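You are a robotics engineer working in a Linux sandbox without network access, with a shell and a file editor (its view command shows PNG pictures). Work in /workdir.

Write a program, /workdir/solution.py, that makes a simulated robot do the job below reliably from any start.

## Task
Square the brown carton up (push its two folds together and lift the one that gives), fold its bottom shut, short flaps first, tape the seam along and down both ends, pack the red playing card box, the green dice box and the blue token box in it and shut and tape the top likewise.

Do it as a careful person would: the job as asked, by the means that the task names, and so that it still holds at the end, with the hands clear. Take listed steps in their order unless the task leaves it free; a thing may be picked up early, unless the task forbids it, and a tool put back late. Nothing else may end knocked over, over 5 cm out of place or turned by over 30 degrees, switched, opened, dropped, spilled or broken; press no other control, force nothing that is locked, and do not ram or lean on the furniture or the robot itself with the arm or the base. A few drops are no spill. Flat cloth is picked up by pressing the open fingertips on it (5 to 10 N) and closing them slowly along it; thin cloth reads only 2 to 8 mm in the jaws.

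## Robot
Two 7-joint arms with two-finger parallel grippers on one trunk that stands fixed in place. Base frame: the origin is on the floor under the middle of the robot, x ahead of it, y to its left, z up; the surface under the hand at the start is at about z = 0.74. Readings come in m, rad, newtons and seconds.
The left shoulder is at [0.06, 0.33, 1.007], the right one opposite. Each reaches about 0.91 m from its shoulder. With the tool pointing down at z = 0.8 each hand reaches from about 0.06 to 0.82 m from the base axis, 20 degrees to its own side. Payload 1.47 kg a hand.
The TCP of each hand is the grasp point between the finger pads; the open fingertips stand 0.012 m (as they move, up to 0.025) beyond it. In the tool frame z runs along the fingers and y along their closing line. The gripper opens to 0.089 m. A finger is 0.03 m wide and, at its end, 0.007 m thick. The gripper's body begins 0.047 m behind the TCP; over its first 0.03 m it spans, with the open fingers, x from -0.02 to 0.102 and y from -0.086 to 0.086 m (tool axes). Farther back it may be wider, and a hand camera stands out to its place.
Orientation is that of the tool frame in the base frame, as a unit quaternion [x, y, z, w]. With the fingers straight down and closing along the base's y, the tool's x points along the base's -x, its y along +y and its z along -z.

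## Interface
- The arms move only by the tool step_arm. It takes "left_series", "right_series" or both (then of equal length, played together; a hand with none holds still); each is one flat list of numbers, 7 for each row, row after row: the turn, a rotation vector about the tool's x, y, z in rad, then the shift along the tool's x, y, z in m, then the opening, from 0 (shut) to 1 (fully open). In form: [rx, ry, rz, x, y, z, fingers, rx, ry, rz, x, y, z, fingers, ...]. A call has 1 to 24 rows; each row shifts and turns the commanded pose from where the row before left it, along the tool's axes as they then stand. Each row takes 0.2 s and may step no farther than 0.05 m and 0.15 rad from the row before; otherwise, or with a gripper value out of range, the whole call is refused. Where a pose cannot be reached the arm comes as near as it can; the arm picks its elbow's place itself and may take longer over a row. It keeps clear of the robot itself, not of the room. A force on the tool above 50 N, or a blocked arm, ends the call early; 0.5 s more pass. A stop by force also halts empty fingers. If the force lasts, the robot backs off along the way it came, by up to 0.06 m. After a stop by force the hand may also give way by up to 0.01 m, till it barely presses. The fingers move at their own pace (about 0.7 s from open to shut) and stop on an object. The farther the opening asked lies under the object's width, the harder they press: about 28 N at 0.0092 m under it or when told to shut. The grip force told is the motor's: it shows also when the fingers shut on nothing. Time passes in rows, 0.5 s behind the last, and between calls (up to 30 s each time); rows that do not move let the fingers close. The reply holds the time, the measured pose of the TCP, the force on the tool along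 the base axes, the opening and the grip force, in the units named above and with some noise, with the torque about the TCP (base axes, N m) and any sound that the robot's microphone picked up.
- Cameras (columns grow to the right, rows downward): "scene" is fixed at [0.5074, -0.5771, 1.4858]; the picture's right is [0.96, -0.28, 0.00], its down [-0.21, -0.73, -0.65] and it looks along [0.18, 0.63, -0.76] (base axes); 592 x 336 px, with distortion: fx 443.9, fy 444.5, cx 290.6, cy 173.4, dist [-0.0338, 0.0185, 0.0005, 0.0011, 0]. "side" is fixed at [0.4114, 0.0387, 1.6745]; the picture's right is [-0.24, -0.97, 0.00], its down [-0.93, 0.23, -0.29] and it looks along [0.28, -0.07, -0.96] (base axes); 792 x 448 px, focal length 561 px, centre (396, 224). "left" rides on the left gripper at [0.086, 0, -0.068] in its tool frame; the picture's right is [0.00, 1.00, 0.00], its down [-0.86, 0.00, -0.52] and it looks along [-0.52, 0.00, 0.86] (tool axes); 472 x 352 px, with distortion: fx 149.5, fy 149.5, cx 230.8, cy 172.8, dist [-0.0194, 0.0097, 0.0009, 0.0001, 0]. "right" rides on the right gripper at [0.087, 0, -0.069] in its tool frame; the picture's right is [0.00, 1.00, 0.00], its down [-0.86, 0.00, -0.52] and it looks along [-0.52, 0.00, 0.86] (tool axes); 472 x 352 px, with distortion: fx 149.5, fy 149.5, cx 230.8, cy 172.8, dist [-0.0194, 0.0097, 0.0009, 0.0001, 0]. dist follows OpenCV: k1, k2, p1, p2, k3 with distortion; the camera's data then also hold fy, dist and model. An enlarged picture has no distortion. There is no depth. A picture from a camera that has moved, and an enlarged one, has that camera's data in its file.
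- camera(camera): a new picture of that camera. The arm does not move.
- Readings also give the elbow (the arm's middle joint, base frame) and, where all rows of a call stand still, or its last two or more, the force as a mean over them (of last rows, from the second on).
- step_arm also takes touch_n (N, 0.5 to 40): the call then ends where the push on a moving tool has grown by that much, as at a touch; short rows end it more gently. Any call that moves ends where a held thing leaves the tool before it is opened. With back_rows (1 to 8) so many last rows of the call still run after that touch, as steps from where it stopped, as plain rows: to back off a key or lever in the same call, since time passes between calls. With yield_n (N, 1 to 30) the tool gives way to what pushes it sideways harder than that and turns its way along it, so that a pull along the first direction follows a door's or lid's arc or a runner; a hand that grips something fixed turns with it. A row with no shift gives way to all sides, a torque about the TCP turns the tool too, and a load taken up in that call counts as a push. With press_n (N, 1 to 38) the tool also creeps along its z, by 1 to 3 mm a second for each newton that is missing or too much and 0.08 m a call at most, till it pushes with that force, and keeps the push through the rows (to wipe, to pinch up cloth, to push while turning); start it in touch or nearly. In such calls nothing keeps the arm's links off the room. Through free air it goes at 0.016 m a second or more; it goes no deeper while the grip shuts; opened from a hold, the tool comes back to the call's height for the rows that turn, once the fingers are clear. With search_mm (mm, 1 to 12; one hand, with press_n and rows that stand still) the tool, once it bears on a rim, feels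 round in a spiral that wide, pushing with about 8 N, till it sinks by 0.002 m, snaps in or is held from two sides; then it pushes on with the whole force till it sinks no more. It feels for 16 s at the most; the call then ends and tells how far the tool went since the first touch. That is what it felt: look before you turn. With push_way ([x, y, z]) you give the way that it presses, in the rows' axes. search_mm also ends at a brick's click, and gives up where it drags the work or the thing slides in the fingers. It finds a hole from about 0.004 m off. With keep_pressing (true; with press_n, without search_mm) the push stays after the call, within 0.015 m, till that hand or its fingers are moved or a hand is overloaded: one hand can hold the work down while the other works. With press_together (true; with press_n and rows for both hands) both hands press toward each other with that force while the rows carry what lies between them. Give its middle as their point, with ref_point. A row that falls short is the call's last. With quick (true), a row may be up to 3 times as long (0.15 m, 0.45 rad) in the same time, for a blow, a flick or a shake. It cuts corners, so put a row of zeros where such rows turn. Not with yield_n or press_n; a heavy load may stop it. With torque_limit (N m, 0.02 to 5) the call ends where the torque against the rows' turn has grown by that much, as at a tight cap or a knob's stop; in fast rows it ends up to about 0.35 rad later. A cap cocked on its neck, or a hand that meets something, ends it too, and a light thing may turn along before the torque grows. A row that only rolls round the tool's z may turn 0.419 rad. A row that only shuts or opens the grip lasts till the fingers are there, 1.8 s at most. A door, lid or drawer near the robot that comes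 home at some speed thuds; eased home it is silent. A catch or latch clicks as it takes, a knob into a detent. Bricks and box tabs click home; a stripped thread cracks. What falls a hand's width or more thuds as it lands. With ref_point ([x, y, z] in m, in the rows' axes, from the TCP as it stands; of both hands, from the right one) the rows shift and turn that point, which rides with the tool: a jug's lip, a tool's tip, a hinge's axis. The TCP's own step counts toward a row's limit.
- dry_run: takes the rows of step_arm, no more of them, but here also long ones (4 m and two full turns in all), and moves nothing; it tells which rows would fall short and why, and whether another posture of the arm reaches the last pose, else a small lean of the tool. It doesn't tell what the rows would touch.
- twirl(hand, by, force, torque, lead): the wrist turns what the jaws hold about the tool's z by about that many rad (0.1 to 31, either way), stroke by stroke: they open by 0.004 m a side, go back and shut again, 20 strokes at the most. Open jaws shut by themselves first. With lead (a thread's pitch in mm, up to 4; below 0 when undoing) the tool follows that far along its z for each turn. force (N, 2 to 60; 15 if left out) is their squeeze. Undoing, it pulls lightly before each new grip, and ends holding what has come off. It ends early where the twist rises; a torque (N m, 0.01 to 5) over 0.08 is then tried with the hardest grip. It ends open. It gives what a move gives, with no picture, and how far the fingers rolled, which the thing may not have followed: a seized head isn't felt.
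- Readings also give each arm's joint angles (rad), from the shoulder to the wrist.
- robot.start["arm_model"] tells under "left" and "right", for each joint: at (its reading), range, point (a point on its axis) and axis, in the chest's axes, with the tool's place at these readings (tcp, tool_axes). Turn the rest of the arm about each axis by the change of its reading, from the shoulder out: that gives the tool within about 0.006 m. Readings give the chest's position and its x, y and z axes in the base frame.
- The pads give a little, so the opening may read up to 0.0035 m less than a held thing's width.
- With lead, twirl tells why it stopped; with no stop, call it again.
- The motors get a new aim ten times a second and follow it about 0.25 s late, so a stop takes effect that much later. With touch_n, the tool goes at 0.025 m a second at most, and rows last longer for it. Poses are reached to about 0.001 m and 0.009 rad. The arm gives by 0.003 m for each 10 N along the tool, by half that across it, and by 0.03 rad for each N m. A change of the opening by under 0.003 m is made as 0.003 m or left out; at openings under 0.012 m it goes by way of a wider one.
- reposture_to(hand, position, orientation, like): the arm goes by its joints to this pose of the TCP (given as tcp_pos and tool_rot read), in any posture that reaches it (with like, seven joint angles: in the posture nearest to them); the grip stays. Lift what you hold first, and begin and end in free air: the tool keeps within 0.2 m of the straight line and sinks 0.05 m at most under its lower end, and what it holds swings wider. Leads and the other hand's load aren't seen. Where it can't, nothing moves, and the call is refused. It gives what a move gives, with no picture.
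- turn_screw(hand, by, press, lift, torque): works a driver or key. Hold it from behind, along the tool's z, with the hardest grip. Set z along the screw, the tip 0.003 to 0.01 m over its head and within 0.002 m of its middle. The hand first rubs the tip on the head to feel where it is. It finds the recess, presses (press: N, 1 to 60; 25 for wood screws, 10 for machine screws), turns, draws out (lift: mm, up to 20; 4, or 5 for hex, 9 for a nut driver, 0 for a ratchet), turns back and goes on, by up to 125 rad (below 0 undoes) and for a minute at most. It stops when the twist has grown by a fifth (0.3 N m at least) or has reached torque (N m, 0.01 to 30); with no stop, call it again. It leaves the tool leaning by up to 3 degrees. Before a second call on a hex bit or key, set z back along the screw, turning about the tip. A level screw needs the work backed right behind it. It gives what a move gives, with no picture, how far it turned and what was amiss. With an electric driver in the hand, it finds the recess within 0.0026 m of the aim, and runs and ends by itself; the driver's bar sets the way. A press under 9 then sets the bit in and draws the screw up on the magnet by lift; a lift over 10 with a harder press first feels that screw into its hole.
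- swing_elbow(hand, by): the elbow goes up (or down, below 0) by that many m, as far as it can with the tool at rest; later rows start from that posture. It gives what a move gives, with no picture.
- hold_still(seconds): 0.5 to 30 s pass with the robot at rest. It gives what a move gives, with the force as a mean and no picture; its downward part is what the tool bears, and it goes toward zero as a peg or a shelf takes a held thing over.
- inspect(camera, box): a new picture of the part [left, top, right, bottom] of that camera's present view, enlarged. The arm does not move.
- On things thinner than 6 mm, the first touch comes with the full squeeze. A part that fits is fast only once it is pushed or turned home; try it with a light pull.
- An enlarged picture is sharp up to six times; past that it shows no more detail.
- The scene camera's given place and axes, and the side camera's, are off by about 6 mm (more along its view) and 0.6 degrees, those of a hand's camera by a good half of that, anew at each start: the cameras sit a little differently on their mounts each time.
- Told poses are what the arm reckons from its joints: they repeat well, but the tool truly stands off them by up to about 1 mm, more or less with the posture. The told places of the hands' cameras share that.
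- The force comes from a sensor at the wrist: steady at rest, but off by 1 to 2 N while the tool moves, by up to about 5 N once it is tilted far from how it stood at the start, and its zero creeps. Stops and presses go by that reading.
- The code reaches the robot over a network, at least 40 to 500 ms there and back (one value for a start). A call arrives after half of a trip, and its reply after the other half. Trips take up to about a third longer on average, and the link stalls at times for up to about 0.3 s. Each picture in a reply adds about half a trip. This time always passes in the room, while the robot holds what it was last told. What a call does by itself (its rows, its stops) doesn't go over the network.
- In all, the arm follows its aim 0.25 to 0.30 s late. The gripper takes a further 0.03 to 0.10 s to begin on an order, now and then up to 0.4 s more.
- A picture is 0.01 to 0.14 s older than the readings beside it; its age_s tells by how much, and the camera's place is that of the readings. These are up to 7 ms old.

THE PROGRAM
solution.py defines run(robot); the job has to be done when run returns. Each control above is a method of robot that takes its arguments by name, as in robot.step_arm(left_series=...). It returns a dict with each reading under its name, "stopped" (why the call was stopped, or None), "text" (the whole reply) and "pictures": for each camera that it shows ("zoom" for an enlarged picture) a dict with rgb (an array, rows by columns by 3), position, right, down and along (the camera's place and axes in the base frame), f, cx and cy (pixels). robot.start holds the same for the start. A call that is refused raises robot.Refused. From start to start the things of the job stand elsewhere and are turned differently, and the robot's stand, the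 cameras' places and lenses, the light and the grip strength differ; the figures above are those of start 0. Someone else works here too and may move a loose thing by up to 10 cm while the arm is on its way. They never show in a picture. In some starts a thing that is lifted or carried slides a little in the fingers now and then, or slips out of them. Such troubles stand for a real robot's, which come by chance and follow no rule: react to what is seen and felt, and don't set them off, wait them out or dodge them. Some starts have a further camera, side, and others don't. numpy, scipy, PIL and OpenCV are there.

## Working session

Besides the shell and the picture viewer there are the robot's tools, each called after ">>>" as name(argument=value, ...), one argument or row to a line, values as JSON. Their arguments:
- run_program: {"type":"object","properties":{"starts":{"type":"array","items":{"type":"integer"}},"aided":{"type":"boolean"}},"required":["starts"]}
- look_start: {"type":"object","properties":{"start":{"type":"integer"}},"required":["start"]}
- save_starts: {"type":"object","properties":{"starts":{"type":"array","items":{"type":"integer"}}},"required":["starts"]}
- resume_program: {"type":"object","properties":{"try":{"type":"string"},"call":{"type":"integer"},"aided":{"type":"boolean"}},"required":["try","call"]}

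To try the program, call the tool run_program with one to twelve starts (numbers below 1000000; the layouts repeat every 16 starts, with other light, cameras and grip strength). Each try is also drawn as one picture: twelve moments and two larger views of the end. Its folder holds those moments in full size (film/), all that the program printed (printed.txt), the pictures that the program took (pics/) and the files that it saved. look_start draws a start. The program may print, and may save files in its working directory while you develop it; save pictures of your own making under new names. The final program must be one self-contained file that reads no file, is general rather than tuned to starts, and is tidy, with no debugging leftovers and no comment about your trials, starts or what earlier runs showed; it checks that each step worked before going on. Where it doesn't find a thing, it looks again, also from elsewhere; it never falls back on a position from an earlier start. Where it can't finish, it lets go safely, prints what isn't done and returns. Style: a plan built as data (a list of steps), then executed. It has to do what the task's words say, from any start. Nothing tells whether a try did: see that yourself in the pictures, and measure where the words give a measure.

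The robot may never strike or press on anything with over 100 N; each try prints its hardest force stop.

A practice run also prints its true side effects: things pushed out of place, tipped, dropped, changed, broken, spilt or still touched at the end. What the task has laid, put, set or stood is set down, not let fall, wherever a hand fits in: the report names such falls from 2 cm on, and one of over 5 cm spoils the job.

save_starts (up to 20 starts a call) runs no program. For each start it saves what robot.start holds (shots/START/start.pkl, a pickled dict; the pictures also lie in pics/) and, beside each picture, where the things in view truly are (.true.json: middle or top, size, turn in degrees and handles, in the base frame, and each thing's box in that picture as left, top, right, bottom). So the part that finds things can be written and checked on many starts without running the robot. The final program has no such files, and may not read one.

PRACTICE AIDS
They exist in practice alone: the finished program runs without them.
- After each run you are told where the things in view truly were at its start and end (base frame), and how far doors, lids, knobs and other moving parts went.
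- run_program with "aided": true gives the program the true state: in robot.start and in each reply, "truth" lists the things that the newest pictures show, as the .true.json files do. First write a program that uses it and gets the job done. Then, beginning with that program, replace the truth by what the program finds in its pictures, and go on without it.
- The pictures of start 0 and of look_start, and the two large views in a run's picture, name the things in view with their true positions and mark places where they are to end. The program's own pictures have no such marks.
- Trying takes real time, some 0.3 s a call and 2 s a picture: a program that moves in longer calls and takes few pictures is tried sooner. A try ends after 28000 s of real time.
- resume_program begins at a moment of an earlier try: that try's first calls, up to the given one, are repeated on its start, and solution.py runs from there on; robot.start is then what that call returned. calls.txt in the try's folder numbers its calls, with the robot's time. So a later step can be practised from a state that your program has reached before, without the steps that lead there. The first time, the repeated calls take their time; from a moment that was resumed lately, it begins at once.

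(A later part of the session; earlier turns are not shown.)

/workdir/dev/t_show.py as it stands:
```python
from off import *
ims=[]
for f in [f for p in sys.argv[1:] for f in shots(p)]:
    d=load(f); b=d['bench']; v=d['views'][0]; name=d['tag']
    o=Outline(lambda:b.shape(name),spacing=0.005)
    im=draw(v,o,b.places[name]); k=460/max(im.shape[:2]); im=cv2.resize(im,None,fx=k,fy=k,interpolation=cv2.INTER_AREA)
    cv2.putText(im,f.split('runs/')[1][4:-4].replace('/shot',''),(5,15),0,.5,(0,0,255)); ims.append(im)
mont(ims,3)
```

```bash
cd /workdir; python dev/brief.py 059 | cut -c1-170 | grep -v "fit 0.[345]"; awk '$1>=107 && $1<=124' runs/059_start10/log.txt | cut -c1-230; echo; awk '$1>=259' runs/059_start11/log.txt | sed 's/ sw[-0-9]* q\[[^]]*\]//g'| grep -v "step_aside\|back_off\|look_at_box" | cut -c1-200; cd dev; python t_show.py '059_start11/shot_0[23][06789]*_green' 059_start10/shot_011*_gun
```

```text
059_start10 F>26: {4: 32}
  4@61 sight gun False ?
  4@63 sight green True -2.4 1.6 89.0
  4@65 sight blue False -0.9 -0.4 -0.5
  8@118 heard: thud | stopped in row 19 (right hand): the held thing left the tool; the commanded pose is now the measured one
  8@118 Failure('the tape gun is not between the fingers') check_holds:808<play:796<move:775<take_gun:1604
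  8@124 sight gun False 115.8 135.6 -85.5
  8@129 sight gun False 8.0 -64.0 149.0
  8@130 sight gun False 1.0 796.0 9.0
  8@134 sight gun False ?
  8@135 sight gun False ?
  8@139 sight gun False 12.0 -101.0 159.0
  8@140 sight gun False 10.0 1079.0 179.0
059_start11 F>26: {4: 29}
  4@62 fit 0.60 {0: 98} -1.0 -15.2 0.2
  4@64 sight gun False 2.0 -0.1 0.3
  4@68 sight blue False -0.1 1.2 0.0
  9@135 stopped in row 11 (left hand): the held thing left the tool; the commanded pose is now the measured one
  15@252 held red |  2.4 -1.3 -6.6 | -6.3  0.1 -1.5 | -0.7  2.5 -6.5
  16@268 Failure('the green dice box is not where it was') confirm:1267<pick_up:1818<pack:1829
  16@282 heard: thud | stopped in row 6 (right hand): the held thing left the tool; the commanded pose is now the measured one
  16@282 Failure('the green dice box is not between the fingers') check_holds:808<play:796<move:775<approach:881<pack:1832
  16@293 sight green False 0.8 -0.5 0.8
  16@293 Failure('the green dice box is not where it was') confirm:1267<pick_up:1818<pack:1829
  16@303 sight green False 0.6 -1.0 0.0
059_start14 F>26: {4: 31}
  4@60 sight gun False 0.1 0.4 0.6
  4@63 sight green False 0.9 0.3 -0.1
  4@65 sight blue False 0.5 0.3 -0.3
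  17@294 sight blue True -4.3 0.1 -0.6
  21@340 stopped in row 2 (left hand): the held thing left the tool; the commanded pose is now the measured one
  23@391 fit 0.62 {} -0.1 2.6 0.2
059_start4 F>26: {4: 31}
  4@57 fit 0.66 {0: 99} -0.1 -16.7 -0.2
  4@59 sight gun False -0.2 -0.3 -0.1
  4@62 sight green False -1.4 -1.3 -0.8
  4@64 sight blue False -2.2 -0.4 -0.1
  21@339 stopped in row 3 (left hand): the held thing left the tool; the commanded pose is now the measured one
059_start6 F>26: {4: 33}
  4@59 sight gun False ?
  4@63 sight blue False 0.1 0.9 0.2
  17@302 sight blue True -4.4 -0.4 0.5
  21@348 stopped in row 3 (left hand): the held thing left the tool; the commanded pose is now the measured one
107 FIT on flaps n2 at [  0.467  -0.259 -81.875] sup 0.72 {1: 43, 3: 43} ERR -1.2 -0.3 -0.1 z -0.2 | walls 92 flaps [42, 88, 43, 89] 1.5s
107 ===== 8 take the tape gun
108 t223 take_gun>rise R F[0.2 0.3 0.4] w88.9/0 e0.7 sw-18 q[0.5 1.6 0.9] 
109 t227 take_gun>approach>reposture R F[ 0.1  0.8 -0.1] w88.9/0 e234.8 sw42 q[-0.   0.7 -0.9] 
110 t228 take_gun>approach R F[0.  0.7 0.3] w48.6/0 e0.1 sw42 q[-0.1  0.6 -0.9] 
111 t230 take_gun R F[0.3 1.1 0.1] w48.6/0 e0.7 sw44 q[-0.1  0.3 -1. ] 
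112 SIGHT gun True [ 0.59  -0.603 15.485] err 0.8 1.6 0.5
113 t232 take_gun R F[0.3 1.5 0.1] w48.6/0 e1.2 sw45 q[-0.2  0.2 -1.1] 
114 SIGHT gun True [ 0.591 -0.604 15.525] err 2.2 1.2 0.5
115 t237 take_gun R F[0.3 0.3 0.1] w48.6/0 e0.8 sw47 q[-0.3  0.1 -1.1] 
116 t238 take_gun>seize R F[0.1 0.7 0. ] w22.0/25 e1.0 sw47 q[-0.3  0.1 -1.1] 
117 t241 take_gun R F[ 0.1  0.7 -4.1] w22.0/25 e1.5 sw46 q[-0.2  0.2 -1.1] 
118 t245 take_gun R F[-0.1  0.7  0.7] w0.0/20 e40.3 sw49 q[-0.6  0.6 -1.7] TEXT heard: thud | stopped in row 19 (right hand): the held thing left the tool; the commanded pose is now the measured one
118 TROUBLE Failure('the tape gun is not between the fingers') check_holds:808<play:796<move:775<take_gun:1604
119 t246 let_go>let_go>back_off L F[-0.2  1.  -0.5] w88.6/0 e0.3 sw3 q[0.1 1.  1.4] R F[-0.3  0.6  0. ] w0.0/20 e0.5 sw49 q[-0.6  0.6 -1.7] 
120 t248 let_go>let_go>back_off L F[ 0.2  1.  -0.6] w88.6/0 e0.5 sw3 q[0.1 1.2 1.4] 
121 t252 take_gun>approach R F[0.  0.6 0.1] w49.3/0 e0.7 sw39 q[ 0.   0.6 -1. ] 
122 t254 take_gun R F[-0.2  0.3  0.3] w49.3/0 e1.3 sw42 q[-0.   0.3 -1.1] 
124 SIGHT gun False [ 0.59  -0.603 15.485] err 115.8 135.6 -85.5

259 SIGHT red True [  0.464  -0.251 105.803] err 0.6 1.4 -0.2
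259 ===== 16 pack the green dice box
263 SIGHT green True [  0.653   0.014 150.791] err 1.0 -0.9 -0.2
263 GRASP green 2.0 right way 90 tilt 0 off 0.000 in 0
265 t574 pack>pick_up>approach R F[ 0.   0.4 -0.6] w85.7/0 e2.5 
266 t576 pack>pick_up R F[ 0.  -0.2 -0.8] w85.7/0 e0.9 
268 SIGHT green True [  0.558   0.04  150.212] err 1.1 1.4 0.2
268 TROUBLE Failure('the green dice box is not where it was') confirm:1267<pick_up:1818<pack:1829
273 SIGHT green True [  0.558   0.038 150.339] err 0.5 -1.1 0.3
273 GRASP green 2.0 right way 90 tilt 0 off 0.000 in 0
275 t605 pack>pick_up>approach R F[ 0.2  0.  -0.7] w85.7/0 e2.7 
276 t606 pack>pick_up R F[-0.1  0.2 -0.8] w85.7/0 e0.9 
277 SIGHT green True [  0.557   0.041 150.473] err 0.2 1.9 0.5
278 t610 pack>pick_up R F[-0.3 -0.1 -0.7] w75.5/0 e0.9 
279 t613 pack>pick_up>seize R F[ 0.4  0.1 -0.7] w54.4/13 e0.9 
280 t615 pack>pick_up R F[-0.1 -0.4 -1.9] w54.4/13 e0.9 
281 t617 pack>pick_up R F[ 0.1  0.4 -0.8] w54.4/13 e0.7 
282 t619 pack>approach R F[-0.2 -0.1 -0.5] w50.3/0 e145.2 TEXT heard: thud | stopped in row 6 (right hand): the held thing left the tool; the commanded pose is now the measured one
282 TROUBLE Failure('the green dice box is not between the fingers') check_holds:808<play:796<move:775<approach:881<pack:1832
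288 SIGHT green True [  0.509  -0.077 167.814] err 0.8 -0.5 0.8
288 GRASP green 2.0 right way 0 tilt 0 off 0.004 in 0
290 t644 pack>pick_up>approach R F[-0.4 -0.3 -0.8] w81.9/0 e3.5 
291 t646 pack>pick_up R F[-0.4 -0.2 -1. ] w81.9/0 e1.3 
293 SIGHT green False [  0.509  -0.077 167.814] err 0.8 -0.5 0.8
293 TROUBLE Failure('the green dice box is not where it was') confirm:1267<pick_up:1818<pack:1829
298 SIGHT green True [  0.509  -0.077 167.047] err 0.6 -1.0 0.0
298 GRASP green 2.0 right way 0 tilt 0 off 0.004 in 0
300 t675 pack>pick_up>approach R F[-0.1 -0.1 -0.8] w81.9/0 e0.9 
301 t677 pack>pick_up R F[ 0.  -0.2  0.3] w81.9/0 e0.5 
303 SIGHT green False [  0.509  -0.077 167.047] err 0.6 -1.0 0.0
303 TROUBLE Failure('the green dice box is not where it was') confirm:1267<pick_up:1818<pack:1829
```

View /workdir/m.png

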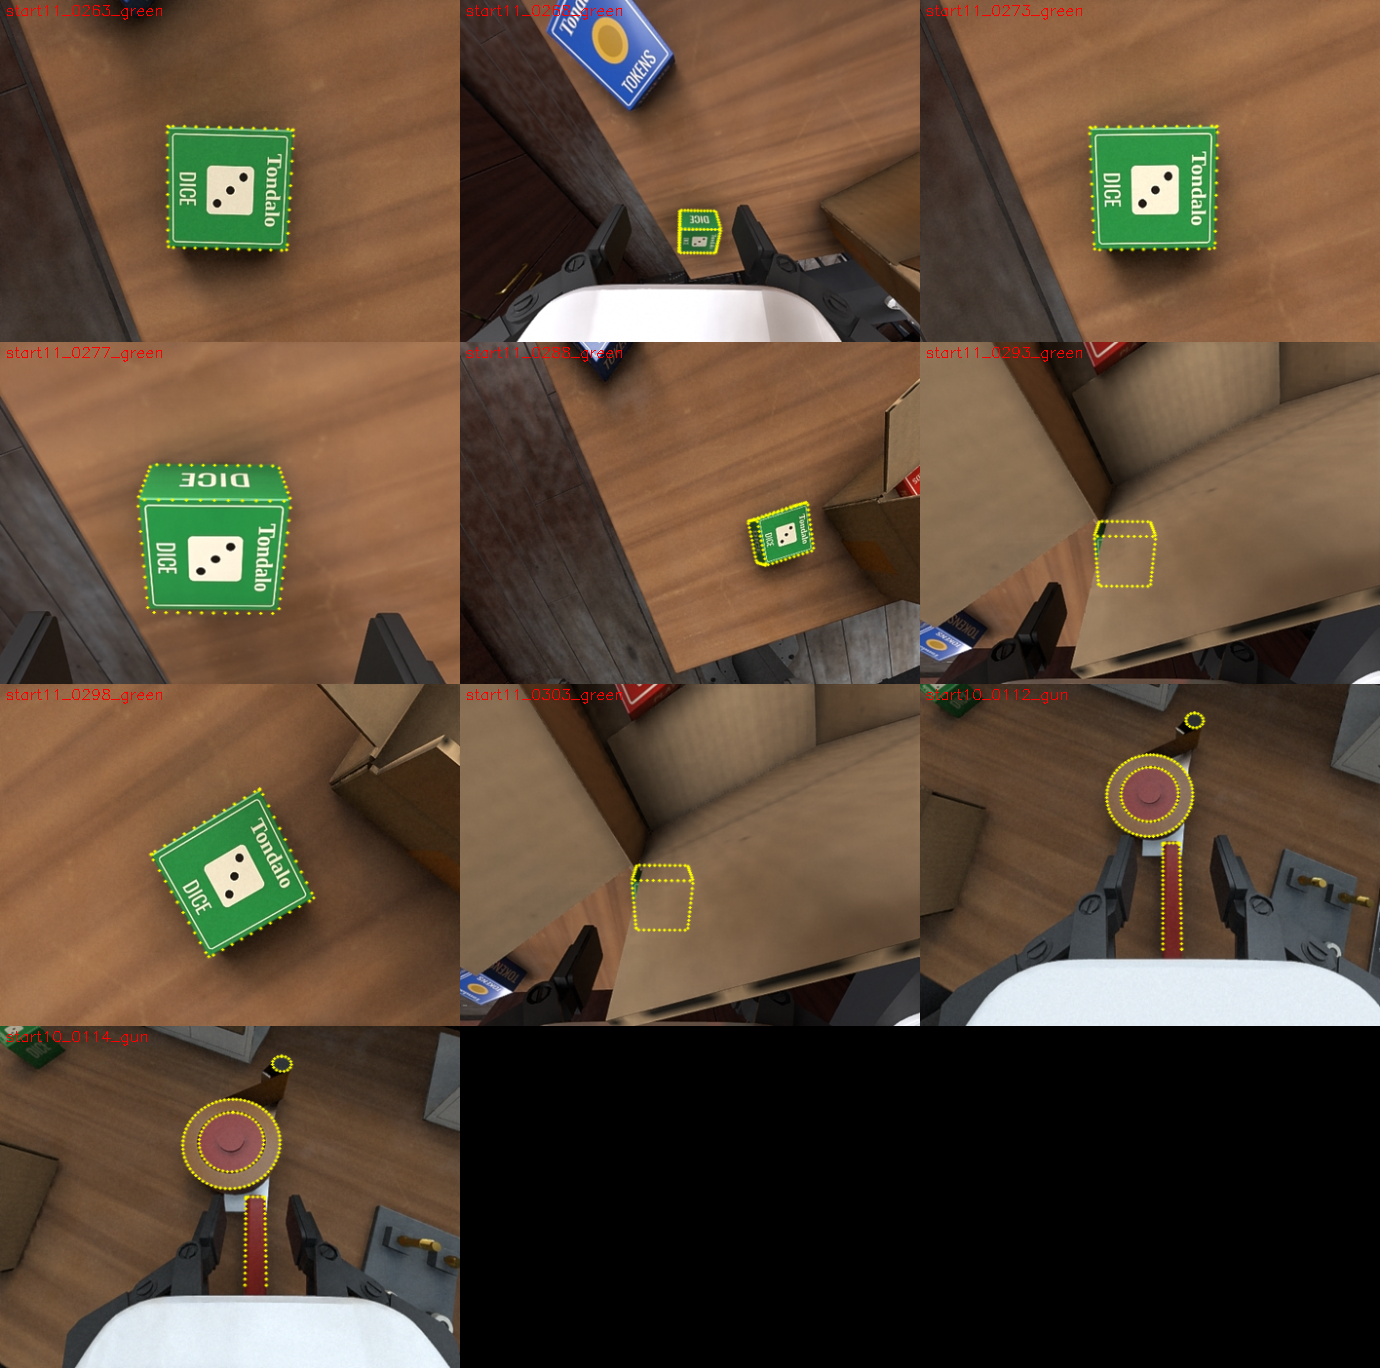

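```bash
cd /workdir; wc -l src/*.py; cat src/l_pack.py src/z_plan.py
```

```text
  288 src/a_base.py
  132 src/b_shapes.py
  223 src/c_sight.py
   84 src/d_survey.py
  204 src/e_rig.py
  144 src/f_paths.py
  193 src/g_bench.py
   90 src/h_room.py
  108 src/i_flat.py
   94 src/j_fold.py
  150 src/k_tape.py
  146 src/l_pack.py
   91 src/z_plan.py
 1947 total


# ---------------------------------------------------------------------------- steps: packing

# Across and height of each box in the carton. They are stacked in the middle, so that the short flaps can dip past them.
SEATS = {"red": (0.0, BOARD), "green": (-0.038, BOARD + 0.02), "blue": (0.03, BOARD + 0.02)}
SQUEEZE = 0.0025


def seat(carton, colour, grasp):
    return carton.shifted(0, SEATS[colour][0], grasp.turn_inside - grasp.turn)


def choose_grasp(bench, colour):
    """The grasp that leaves the most room and reach on the table and in the carton, after its cost."""
    place, size = bench.places[colour], BOXES[colour]
    around, inside = bench.others(colour), bench.blocks("carton")[:8] + bench.blocks(*bench.packed)
    best = (np.inf, None)
    for tilt, offset, turn in itertools.product(sorted(range(-30, 31, 5), key=abs), np.linspace(-1, 1, 7) * (size[1] / 2 - 0.016), (0, 180)):
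        grasp = Grasp("left", 0, tilt, offset, turn)
        packing = grasp.pose(colour, seat(bench.carton, colour, grasp), SEATS[colour][1], 0.005)
        room = min(hand_room(packing.moved(lift * Z), inside) for lift in (0, 0.02, 0.04))
        there = lacking(room, 0.008, 0.002) + (tilt / 25) ** 2 + (offset / 0.02) ** 2
        for hand, way in itertools.product(HANDS, range(0, 360, 90 if size[1] < 0.06 else 180)):
            arm, grasp = bench.rig.arms[hand], Grasp(hand, way, tilt, offset, turn)
            picking = grasp.pose(colour, place, 0, 0.01)
            poses = (picking, picking.moved(0.08 * Z), packing.moved(0.19 * Z))
            cost = (there + 2 * (hand == "right") + lacking([FULL_STRETCH - arm.stretch(pose) for pose in poses], 0.01, 0.004)
                    + lacking([145 - abs(arm.twist(pose) + 12) for pose in poses], 0, 6))
            if cost < best[0]:
                best = min(best, (cost + lacking(hand_room(picking, around), 0.006, 0.001), grasp))
    return best


def look_at_box(bench, colour):
    """Brings the nearer hand above a box and measures its place. Returns that hand."""
    rig, place = bench.rig, bench.places[colour]
    hand = "left" if place.y > bench.carton.y - 0.1 else "right"
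    step_aside(bench, hand)
    ahead = unit((place.at() - rig.arms[hand].shoulder) * (1, 1, 0))
    rig.approach(**{hand: [rig.arms[hand].within_reach(Pose(place.at(height=0.25) - 0.06 * ahead, leaning(-ahead, 12, ahead), 1.0))]})
    if not bench.sight(colour, hand):
        bench.seek([colour])
        raise Failure(f"the {TITLES[colour]} is not where it was")
    return hand


def step_aside(bench, working):
    """Lifts both hands over the flaps and takes the idle one out of the way."""
    rig, idle = bench.rig, HANDS[working == "left"]
    rig.rise(0.24)
    rig.approach(**{idle: [Pose(np.array([0.45, -0.48 * SIDE[idle] - 0.12, TABLE + 0.33]), tool_axes(-Z, -SIDE[idle] * Y), 1.0)]})


def slide_box(bench, colour, hand, reserved=()):
    """Slides a box under a fingertip to a free place within easy reach."""
    rig, arm, start = bench.rig, bench.rig.arms[hand], bench.places[colour]
    around = bench.others(colour)

    def cost(place):
        way = np.linspace(start.at(height=0.01), place.at(height=0.01), 6)
        return (lacking(clearance(way[2:], around), 0.055, 0.01) + lacking(clearance(way[-1], [*around, *reserved]), 0.08, 0.012)
                + lacking(0.64, np.linalg.norm((place.at() - arm.shoulder)[:2]), 0.01) + overhang(bench, [place.at()], 0.06)
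                + ((place.distance(start) - 0.04) / 0.08) ** 2)

    goal = cheapest(cost, start, 0.18, 0)

    def finger(place, gap):
        return {hand: fingering(arm, place.at(height=BOXES[colour][2]), gap)}

    rig.approach(**{hand: [arm.within_reach(finger(start, 0.2)[hand]), finger(start, 0)[hand], finger(goal, 0)[hand]]})
    rig.move(rest=2, **{hand: [finger(start, gap)[hand] for gap in (0.05, 0.008)]})
    rig.tare(hand)
    gap, = rig.bear(partial(finger, start), -0.002, 4, -0.008)
    rig.move(step=0.01, **{hand: [finger(goal, gap)[hand], finger(goal, 0.02)[hand]]})
    bench.places[colour] = goal


def clear_away(bench, reserved):
    """Slides aside any box that lies in some blocks."""
    for colour in BOXES:
        if clearance(edge_points(bench.blocks(colour)), reserved) < 0:
            slide_box(bench, colour, look_at_box(bench, colour), reserved)
            look_at_box(bench, colour)


def clear_work_place(bench):
    clear_away(bench, stood(WORK_ROOM, work_place(bench, box_cost=6)))


def pick_up(bench, colour):
    rig = bench.rig
    for _ in range(3):
        looking = look_at_box(bench, colour)
        cost, grasp = choose_grasp(bench, colour)
        if cost < 12 + 6 * bench.attempt:
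            break
        slide_box(bench, colour, looking)
    else:
        raise Failure(f"the {TITLES[colour]} cannot be grasped")
    bench.grasp, hand, place = grasp, grasp.hand, bench.places[colour]
    step_aside(bench, hand)
    above = rig.arms[hand].within_reach(grasp.pose(colour, place, 0.21, 0.015))
    over = grasp.pose(colour, seat(bench.carton, colour, grasp), 0.2)
    rig.approach(**{hand: [above, grasp.pose(colour, place), above, *rig.arms[hand].way_round(above, over)]})
    rig.move(**{hand: grasp.pose(colour, place, 0.06, 0.015)})
    rig.settle(hand)
    bench.confirm(colour, [hand])
    if rig.move(step=0.01, touch=6, **{hand: grasp.pose(colour, place, 0, 0.01)}):
        raise Failure(f"the hand meets something at the {TITLES[colour]}")
    rig.seize(hand, colour, grasp.pose(colour, place, 0, -SQUEEZE).grip)
    rig.shift(hand, 0.06 * Z, step=0.008)
    rig.move(**{hand: above.opened(rig.aim[hand].grip)})


def pack(bench, colour):
    rig = bench.rig
    if colour not in rig.holding.values():
        pick_up(bench, colour)
    grasp, hand, floor = bench.grasp, bench.grasp.hand, SEATS[colour][1]
    over = grasp.pose(colour, seat(bench.carton, colour, grasp), 0.2, -SQUEEZE)
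    rig.approach(**{hand: [rig.arms[hand].within_reach(over), over.moved(-0.18 * Z)]})
    if not bench.sight_carton([hand]) and not bench.sight_carton():
        raise Failure("the carton is not under the hand")
    held, goal = bench.in_hand(hand, grasp.pose(colour, Place(0, 0, 0))), seat(bench.carton, colour, grasp)
    seated = carrying(held, goal.at(height=floor), goal.axes)
    rig.move(step=0.025, **{hand: [seated.moved((height - floor) * Z) for height in (0.175, 0.105)]})
    rig.lower(hand, seated, over.grip + 0.17)
    rig.shift(hand, 0.06 * Z, step=0.015)
    rig.rise(0.22, [hand])
    before, bench.places[colour], bench.packed[colour] = bench.places[colour], goal, floor
    if not bench.sight(colour, hand, (0.015, 0.04)):
        bench.view_carton()
        if not any(bench.sight(colour, hand, (0.04,)) for hand in HANDS):
            bench.places[colour] = before
            del bench.packed[colour]
            raise Failure(f"the {TITLES[colour]} is not to be seen in the carton")


def return_box(bench, colour):
    rig, grasp = bench.rig, bench.grasp
    laid = grasp.pose(colour, bench.places[colour], 0, -SQUEEZE)
    rig.approach(**{grasp.hand: [rig.arms[grasp.hand].lifted(laid, 0.24), laid]})
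    rig.move(**{grasp.hand: laid.moved(0.045 * Z)})
    rig.lower(grasp.hand, laid, laid.grip + 0.25)
    rig.rise(0.24, [grasp.hand])


# ---------------------------------------------------------------------------- the plan

def take_hands_clear(bench):
    bench.rig.rise(FREE_AIR)


class Step(NamedTuple):
    title: str
    action: object
    arguments: tuple = ()


PLAN = [
    Step("find the carton", find_carton),
    Step("find the tape gun, the boxes and the free room", find_the_rest),
    Step("clear a place to work", clear_work_place),
    Step("slide the carton clear", make_room),
    Step("square the carton", square),
    Step("stand it bottom up", roll, ("on flaps",)),
    Step("fold the bottom's short flaps", fold_short_flaps),
    Step("fold the bottom's long flaps", fold_long_flaps),
    Step("take the tape gun", take_gun),
    Step("tape the bottom", tape),
    Step("put the gun back", return_gun),
    Step("look the bottom over", look_over),
    Step("lay the carton on its side", roll, ("lying",)),
    Step("stand it upright", roll, ("upright",)),
    Step("spread the top's long flaps", spread_flaps),
    Step("pack the red playing card box", pack, ("red",)),
    Step("pack the green dice box", pack, ("green",)),
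    Step("pack the blue token box", pack, ("blue",)),
    Step("fold the top's short flaps", fold_short_flaps),
    Step("fold the top's long flaps", fold_long_flaps),
    Step("take the tape gun again", take_gun),
    Step("tape the top", tape),
    Step("put the gun back for good", return_gun),
    Step("look the top over", look_over),
    Step("take the hands clear", take_hands_clear),
]
ATTEMPTS = 5


def let_go(bench):
    """Takes the hands off the work: the tape gun first, while the left hand still steadies the carton."""
    rig = bench.rig
    for hands in (["right"], ["left"]) if rig.holding["right"] == "gun" else (HANDS,):
        with suppress(*rig.troubles):
            rig.back_off(hands)


def empty_hands(bench):
    for name in filter(None, list(bench.rig.holding.values())):
        if name == "gun":
            return_gun(bench)
        else:
            return_box(bench, name)


def restore(bench):
    """Brings the standing carton back to the work place if it has got far from it."""
    if bench.stance != "lying":
        goal = work_place(bench)
        if bench.carton.distance(goal) > 0.04 or abs(bench.carton.yaw - goal.yaw) > 12:
            empty_hands(bench)
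            roll(bench, bench.stance)


def perform(bench, step):
    """Tries a step a few times, each time from what is then to be seen. True if it worked."""
    for bench.attempt in range(ATTEMPTS):
        try:
            if bench.attempt % 2:
                restore(bench)
            step.action(bench, *step.arguments)
            return True
        except bench.rig.troubles as trouble:
            print(f"{step.title}: {trouble}")
            let_go(bench)
    return False


def run(robot):
    bench = Bench(Rig(robot))
    for index, step in enumerate(PLAN):
        if not perform(bench, step):
            perform(bench, Step("put down what the hands hold", empty_hands))
            print("Not done: " + "; ".join(step.title for step in PLAN[index:]))
            return
    print("The carton is packed and taped.")
```

```bash
cd /workdir; cat src/g_bench.py src/k_tape.py
```

```text
# ---------------------------------------------------------------------------- what is known of the table

WALLS, NEAR, RIGHT, FAR, LEFT = range(5)  # the carton's angles: between its walls, and the folds of its upper flaps


class Bench:
    """Where the things are and what state the carton is in, kept up to date by looking."""

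    def __init__(self, rig):
        self.rig = rig
        self.places = {}
        self.front = None        # the table's front edge, heading into the table
        self.leftmost = None     # how far to the left along that edge the table is known to go
        self.stance = "lying"
        self.angles = np.array([2.0, 0, 0, 0, 0])
        self.lower = 0           # the fold of the lower flaps
        self.doubts = []         # other states that the carton may be in
        self.packed = {}         # the boxes in the carton, and how high they lie
        self.grasp = None        # of the box that was picked up last
        self.attempt = 0         # how often the present step has been tried before
        rig.obstacles = partial(self.blocks, "carton", "leaflet")

    @property
    def carton(self):
        return self.places["carton"]

    @property
    def state(self):
        return self.carton, self.stance, self.angles.copy(), self.lower

    @state.setter
    def state(self, state):
        self.places["carton"], self.stance, self.angles[:], self.lower = state

    @property
    def taped(self):
        """Only tape holds the upper long flaps flat."""
        return self.angles[NEAR] == self.angles[FAR] == 90

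    @property
    def top(self):
        """The height of the carton's highest point."""
        return edge_points(self.blocks("carton"), 0.03)[:, 2].max() - TABLE

    def shape(self, name):
        if name == "carton":
            return carton_blocks(self.stance, self.angles[0], self.angles[1:], self.lower)
        return {"gun": gun_blocks, "leaflet": leaflet_blocks}.get(name, lambda: box_blocks(name, self.packed.get(name, 0.0)))()

    def blocks(self, *names):
        return [block for name in names if name in self.places for block in stood(self.shape(name), self.places[name])]

    def others(self, *names):
        return self.blocks(*(name for name in self.places if name not in names and name not in self.packed))

    def overviews(self):
        """Pictures of the whole table from high up, each time with two more from elsewhere."""
        views = []
        self.rig.rise(0.35)
        for x, left, right in ((0.47, 0.04, -0.55), (0.56, 0.14, -0.38), (0.40, -0.06, -0.66)):
            ways = {hand: [Pose(np.array([x, y, TABLE + 0.37]), tool_axes(-Z, -SIDE[hand] * Y), 1.0)]
                    for hand, y in zip(HANDS, (left, right)) if not self.rig.holding[hand]}
            self.rig.approach(**ways)
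            views += [self.rig.picture(hand) for hand in ways]
            yield views

    def sight(self, name, hand, reaches=(0.025, 0.15)):
        """Looks for the gun or a box near its known place, from where the hand is. True if it is there."""
        look = LOOKS[name]._replace(height=LOOKS[name].height + self.packed.get(name, 0.0))
        outline = Outline(lambda: self.shape(name), spacing=0.005)
        for reach in reaches:
            views = [self.rig.picture(hand, edge_points(self.blocks(name), 0.02), reach + 0.02).without_print(self.places[name].at())]
            views[0].in_the_way += self.blocks("carton")[:8]
            place, contrast = spot(views, look, self.places[name], reach, self.blocks(*{"gun", "red"} - {name, *self.packed}))
            fit = outline.refine(views, outline.search(views, place, 0.018, 12 if name == "gun" else 90, 0.003, 4))
            if contrast > 0.2 and fit.support > 0.55:
                self.places[name] = fit.place
                return True
        return False

    def glance_around(self):
        """Notes where the gun and the boxes on the table now lie, as far as the hands see them from where they are."""
        for name in ("gun", *BOXES):
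            if name not in self.packed:
                self.sight(name, self.nearest_hand(self.places[name]))

    def nearest_hand(self, place):
        return min((hand for hand in HANDS if not self.rig.holding[hand]), key=lambda hand: abs(self.rig.aim[hand].pos[1] - place.y))

    def in_hand(self, hand, grasped):
        """How the thing in a hand hangs, as a pose in the tool's axes; `grasped` is the hand at the thing lying at the origin."""
        name, pose = self.rig.holding[hand], self.rig.measured(hand)
        rot = grasped.rot @ pose.rot.T
        points = (edge_points(stood(self.shape(name), Place(0, 0, 0)), 0.02) - grasped.pos) @ rot + pose.pos
        views = [self.rig.picture(hand, points, 0.02).without_print(pose.pos).placed(rot, grasped.pos - rot @ pose.pos)]

        def hanging(droop, sunk):
            pivot, spin = grasped.pos - TABLE * Z, turn_matrix(np.radians(droop) * grasped.rot[:, 1])
            return spin, pivot - spin @ pivot - 0.001 * sunk * Z

        outline = Outline(lambda *slip: [block.placed(*hanging(*slip)) for block in self.shape(name)], (0, 0), 0.004)
        shapes = list(itertools.product(range(-12, 13, 4), range(-3, 10, 3)))
        fit = outline.refine(views, outline.search(views, Place(0, 0, 0), 0.015, 0, 0.003, shapes=shapes))
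        if fit.support < 0.4:
            raise Failure(f"the {TITLES[name]} is not in the hand as it should be")
        spin, shift = hanging(*fit.angles)
        return Pose((fit.place.world(shift) - grasped.pos) @ grasped.rot, grasped.rot.T @ fit.place.axes @ spin, pose.grip)

    def pick_out(self, name, views):
        """Takes a closer look at the two likeliest places of a thing in some overviews. True if it is at one of them."""
        known, ruled_out = dict(self.places), self.blocks(*{"gun"} - {name})
        for _ in range(2):
            place = self.places[name] = spot(views, LOOKS[name], Place(0.55, -0.25, 0), 0.65, ruled_out)[0]
            ruled_out += self.blocks(name)
            if self.sight(name, self.nearest_hand(place), (0.025,)):
                return True
        self.places = known
        return False

    def seek(self, names):
        """Looks all over the table for the gun or for boxes."""
        missing = names
        for views in self.overviews():
            missing = [name for name in missing if not self.pick_out(name, views)]
            if not missing:
                return views
        raise Failure("not found: " + ", ".join(TITLES[name] for name in missing))

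    def fit_carton(self, views, reach, turn, choices):
        """Matches the carton with pictures. The angles that have choices are measured, the others kept."""
        def build(*free):
            angles = self.angles.copy()
            angles[list(choices)] = free
            return carton_blocks(self.stance, angles[0], angles[1:], self.lower) + (tape_blocks(self.stance) if self.taped else [])

        coarse, fine = (Outline(build, self.angles[list(choices)], spacing) for spacing in (0.014, 0.008))
        place = self.carton if reach < 0.03 else coarse.search(views, self.carton, reach, turn, 0.008, 5)
        shapes = [(angle, *coarse.angles[1:]) for angle in choices.get(WALLS, ())]
        place = coarse.search(views, place, 0.02 + 0.001 * len(shapes), 12, shapes=shapes)
        if choices:
            coarse.angles = coarse.bend(views, place, dict(enumerate(choices.values())))
            place = coarse.search(views, place, 0.008, 3, 0.002, 1.5)
            coarse.angles = coarse.bend(views, place, dict(enumerate(choices.values())))
        return fine.refine(views, place, coarse.angles)

    def likeliest(self, hands, choices, reach, turn):
        """Of the states that the carton may be in, the one that new pictures bear out best, after how well they do."""
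        states = (*self.doubts, self.state)
        views = [self.rig.picture(hand, edge_points(self.blocks("carton"), 0.03), reach) for hand in hands]
        found = []
        for self.state in states:
            fit = self.fit_carton(views, reach, turn, choices)
            self.places["carton"], self.angles[list(choices)] = fit.place, fit.angles
            found.append((fit.support, self.state))
        self.state = states[-1]
        return max(found, key=itemgetter(0))

    def sight_carton(self, hands=HANDS, choices=None, around=(0.13, 40)):
        """Looks for the carton from where the hands are: at its known place and, unless it is plainly there, around it."""
        look, known = partial(self.likeliest, hands, choices or {}), self.state
        support, state = look(0.02, 12)
        if support < 0.6:
            self.state = look(*around)[1]
            support, state = max((support, state), look(0.02, 12), key=itemgetter(0))
        seen = support > 0.46
        self.state, self.doubts = (state, []) if seen else (known, self.doubts)
        return seen

    def stand_by(self, hands=HANDS, rise=0.0):
        """Takes hands to their places above the carton's ends."""
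        height = max(self.top, 0.12) + 0.08 + rise
        poses = beside(self.carton._replace(yaw=np.clip(self.carton.yaw, -115, -70)), height)
        self.rig.rise(height - 0.03, hands)
        self.rig.approach(**{hand: [self.rig.arms[hand].within_reach(poses[hand])] for hand in hands})

    def view_carton(self, hands=HANDS, choices=None):
        """Measures the carton from above its ends, if need be from higher up and farther around."""
        for rise, around in ((0.0, (0.13, 40)), (0.12, (0.2, 60))):
            self.stand_by(hands, rise)
            if self.sight_carton(hands, choices, around):
                return self.carton
        raise Failure("the carton is not to be seen as it should stand")

    def confirm(self, name, hands=HANDS):
        """A last look before touching a thing."""
        before = self.places[name]
        seen = self.sight_carton(hands) if name == "carton" else self.sight(name, hands[0])
        after = self.places[name]
        if not seen or before.distance(after) > 0.008 or abs(wrap(after.yaw - before.yaw, 90)) > 6:
            raise Failure(f"the {TITLES[name]} is not where it was")
        self.places[name] = before


# ---------------------------------------------------------------------------- steps: taping

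ON_END, ON_LID = END + ROLLER_RADIUS, ROLLER_RADIUS
# The roller's way: along, height, the gun's lean, and which way the surface faces (None round a corner).
STRIP_START = [(ON_END, -0.065, 5, 90), (ON_END, -0.036, 5, 90), (ON_END, -0.008, 5, 90), (ON_END, 0.002, 5, None),
               (0.108, 0.012, 5, None), (0.093, ON_LID + 0.003, 5, None), (0.093, ON_LID, 5, 0), (0.07, ON_LID, 5, 0),
               (0.045, ON_LID, 5, 0)]
STRIP_REST = [(0.02, ON_LID, 10, 0), (-0.005, ON_LID, 12, 0), (-0.03, ON_LID, 18, 0), (-0.055, ON_LID, 28, 0),
              (-0.078, ON_LID, 38, 0), (-0.095, ON_LID, 46, 0), (-0.111, 0.009, 49, None), (-ON_END - 0.004, -0.002, 49, None),
              (-ON_END - 0.004, -0.01, 49, None)]
STRIP_END = [(-ON_END, height, 49, -90) for height in (-0.01, -0.03, -0.05, -0.067)]
ROLLER_FORCE = 6.5


def strip_way(bench):
    return [taping(bench.carton, bench.stance, GUN_HELD, *where) for *where, _ in STRIP_START + STRIP_REST + STRIP_END]


def take_gun(bench):
    rig = bench.rig
    if rig.holding["right"]:
        return
    rig.rise(FREE_AIR, ["right"])
    place = bench.places["gun"]
    ahead = gun_way(place, bench.carton, bench.stance) + ([] if bench.attempt % 2 else strip_way(bench))
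    rig.approach(right=[on_gun(place, 0.28), on_gun(place), *ahead])
    rig.move(right=on_gun(place, 0.14))
    if not bench.sight("gun", "right"):
        bench.seek(["gun"])
        raise Failure("the tape gun is not where it was")
    place = bench.places["gun"]
    rig.move(right=on_gun(place, 0.07))
    rig.settle("right")
    bench.confirm("gun", ["right"])
    if rig.move(step=0.01, touch=10, right=on_gun(place)):
        raise Failure("the hand meets something above the handle")
    rig.seize("right", "gun", 0.0)
    if abs(rig.width("right") - 0.022) > 0.004:
        rig.holding["right"] = None
        raise Failure("it is not the handle that is between the fingers")
    rig.shift("right", 0.06 * Z, step=0.006)
    rig.move(right=gun_way(place, bench.carton, bench.stance))


def tape(bench):
    """With the left hand holding the flaps down, rolls one strip up the right end, along the seam and down the left end."""
    take_gun(bench)
    rig, stance = bench.rig, bench.stance
    ready = gun_way(bench.places["gun"], bench.carton, stance)[-1]
    rig.rise(ready.pos[2] - TABLE, ["right"])
    rig.approach((-5, 65), right=[ready, *strip_way(bench)])
    place = bench.view_carton(["left"])
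    held = bench.in_hand("right", GUN_GRASP)
    push = ROLLER_FORCE

    def gun(*where):
        return taping(place, stance, held, *where)

    def left(hold, grip, gap):
        return on_lid(place, stance, *hold, grip, gap)

    def roll_along(way):
        nonlocal push
        for *where, facing in way:
            if facing is None:
                rig.move(step=0.007, right=gun(*where))
                push = ROLLER_FORCE
                continue
            for _ in range(4):
                rig.move(step=0.007, turn=0.06, rest=2, right=gun(*where, facing, push))
                missing = ROLLER_FORCE - rig.force("right") @ (Z * cos(facing) + place.along * sin(facing))
                push += np.clip(0.8 * missing, -5, 5)
                if missing < 2:
                    break
            else:
                raise Failure("the roller does not bear on the carton")

    rig.approach((25, 85), left=[left(SEAM_HOLD, 0.75, 0.12), left(SEAM_HOLD, 0, 0), left(SIDE_HOLD, 0, 0)])
    bench.confirm("carton", ["left"])
    rig.move(rest=2, left=left(SEAM_HOLD, 0.75, 0.05))
    rig.tare("left")
    rig.move(step=0.005, left=[left(SEAM_HOLD, grip, gap) for grip, gap in ((0.65, 0.02), (0.5, 0), (0.3, -0.003))])
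    rig.bear(lambda gap: {"left": left(SEAM_HOLD, 0.2, gap)}, -0.009, 17, -0.02)
    rig.move(rest=2, right=[gun(ON_END + 0.04, 0.0, 5), gun(ON_END + 0.015, -0.062, 5)])
    rig.tare("right")
    rig.sounds.clear()
    roll_along(STRIP_START)
    if "rip" not in rig.sounds:
        raise Failure("the tape has not taken hold")
    bench.doubts, bench.angles[:] = [bench.state], 90
    rig.move(step=0.02, rest=2, left=[left(SEAM_HOLD, 0.3, 0.025), left(SIDE_HOLD, 0.0, 0.025), left(SIDE_HOLD, 0.0, 0.008)])
    rig.tare("left")
    rig.bear(lambda gap: {"left": left(SIDE_HOLD, 0.0, gap)}, -0.009, 21, -0.022)
    roll_along(STRIP_REST)
    rig.tare("right")
    roll_along(STRIP_END)
    for lean in (43, 39, 35, 31):  # till the blade has cut the tape
        if [sound for sound in rig.sounds if sound in ("rip", "snap")][-1:] == ["rip"]:
            rig.move(step=0.005, turn=0.05, rest=2, right=gun(*STRIP_END[-1][:2], lean, -90, push))
    rig.move(step=0.006, right=gun(-ON_END - 0.02, -0.066, 35))
    rig.move(left=[left(SIDE_HOLD, 0.0, 0.02), left(SIDE_HOLD, 0.0, 0.04).moved(0.03 * place.across)])
    rig.move(step=0.025, right=[gun(-ON_END - 0.02, 0.06, 25), gun(0.0, 0.08, 10), ready])
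    bench.view_carton(["left"])
    if not bench.taped:
        raise Failure("the flaps have sprung open")


def return_gun(bench):
    rig, place = bench.rig, bench.places["gun"]
    if rig.holding["right"]:
        way = gun_way(place, bench.carton, bench.stance)
        way = way[np.argmax([np.sum(pose.rot * rig.aim["right"].rot) for pose in way])::-1] + [on_gun(place, 0.08, 0.0)]
        rig.rise(way[0].pos[2] - TABLE, ["right"])
        rig.approach(right=way + [on_gun(place)])
        rig.move(right=way)
        rig.settle("right")
        laid = carrying(bench.in_hand("right", GUN_GRASP), place.at(), place.axes)
        rig.move(step=0.02, right=laid.moved(0.025 * Z))
        rig.lower("right", laid, on_gun(place).grip)
    rig.move(step=0.02, right=on_gun(place, 0.14))
    if not bench.sight("gun", "right"):
        bench.seek(["gun"])
    rig.rise(FREE_AIR, ["right"])
    rig.approach(right=[beside(bench.carton, FREE_AIR)["right"]])


def seam_is_taped(bench):
    """Compares the colour on the seam with the board's beside it, along the lid and down both ends."""
    run, across = np.meshgrid(np.linspace(-0.135, 0.135, 55), (-0.017, 0.017, -0.031, 0.031))
    height = MIDDLE[bench.stance] + LID - np.maximum(abs(run) - END, 0)
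    points = bench.carton.world(np.dstack([np.clip(run, -END, END), across, height])).reshape(-1, 3)
    covered = False
    for hand in HANDS:
        view = bench.rig.picture(hand, points, 0.02)
        tones = view.tones_at(points).reshape(*run.shape, 3) * EDGE_WEIGHTS
        seen = view.shows(points, bench.blocks("carton")).reshape(run.shape).all(0)
        covered |= seen & (np.linalg.norm(tones[:2] - tones[2:], axis=-1).mean(0) > 0.11)
    return bench.taped and all(part.mean() > 0.5 for part in (covered[:5], covered[9:28], covered[28:-9], covered[-5:]))


def look_over(bench):
    """Looks at the seam from both ends, and lays another strip if a part of it is bare."""
    empty_hands(bench)
    bench.view_carton()
    if not seam_is_taped(bench):
        tape(bench)
        return_gun(bench)
        raise Failure("a part of the seam was bare")
```

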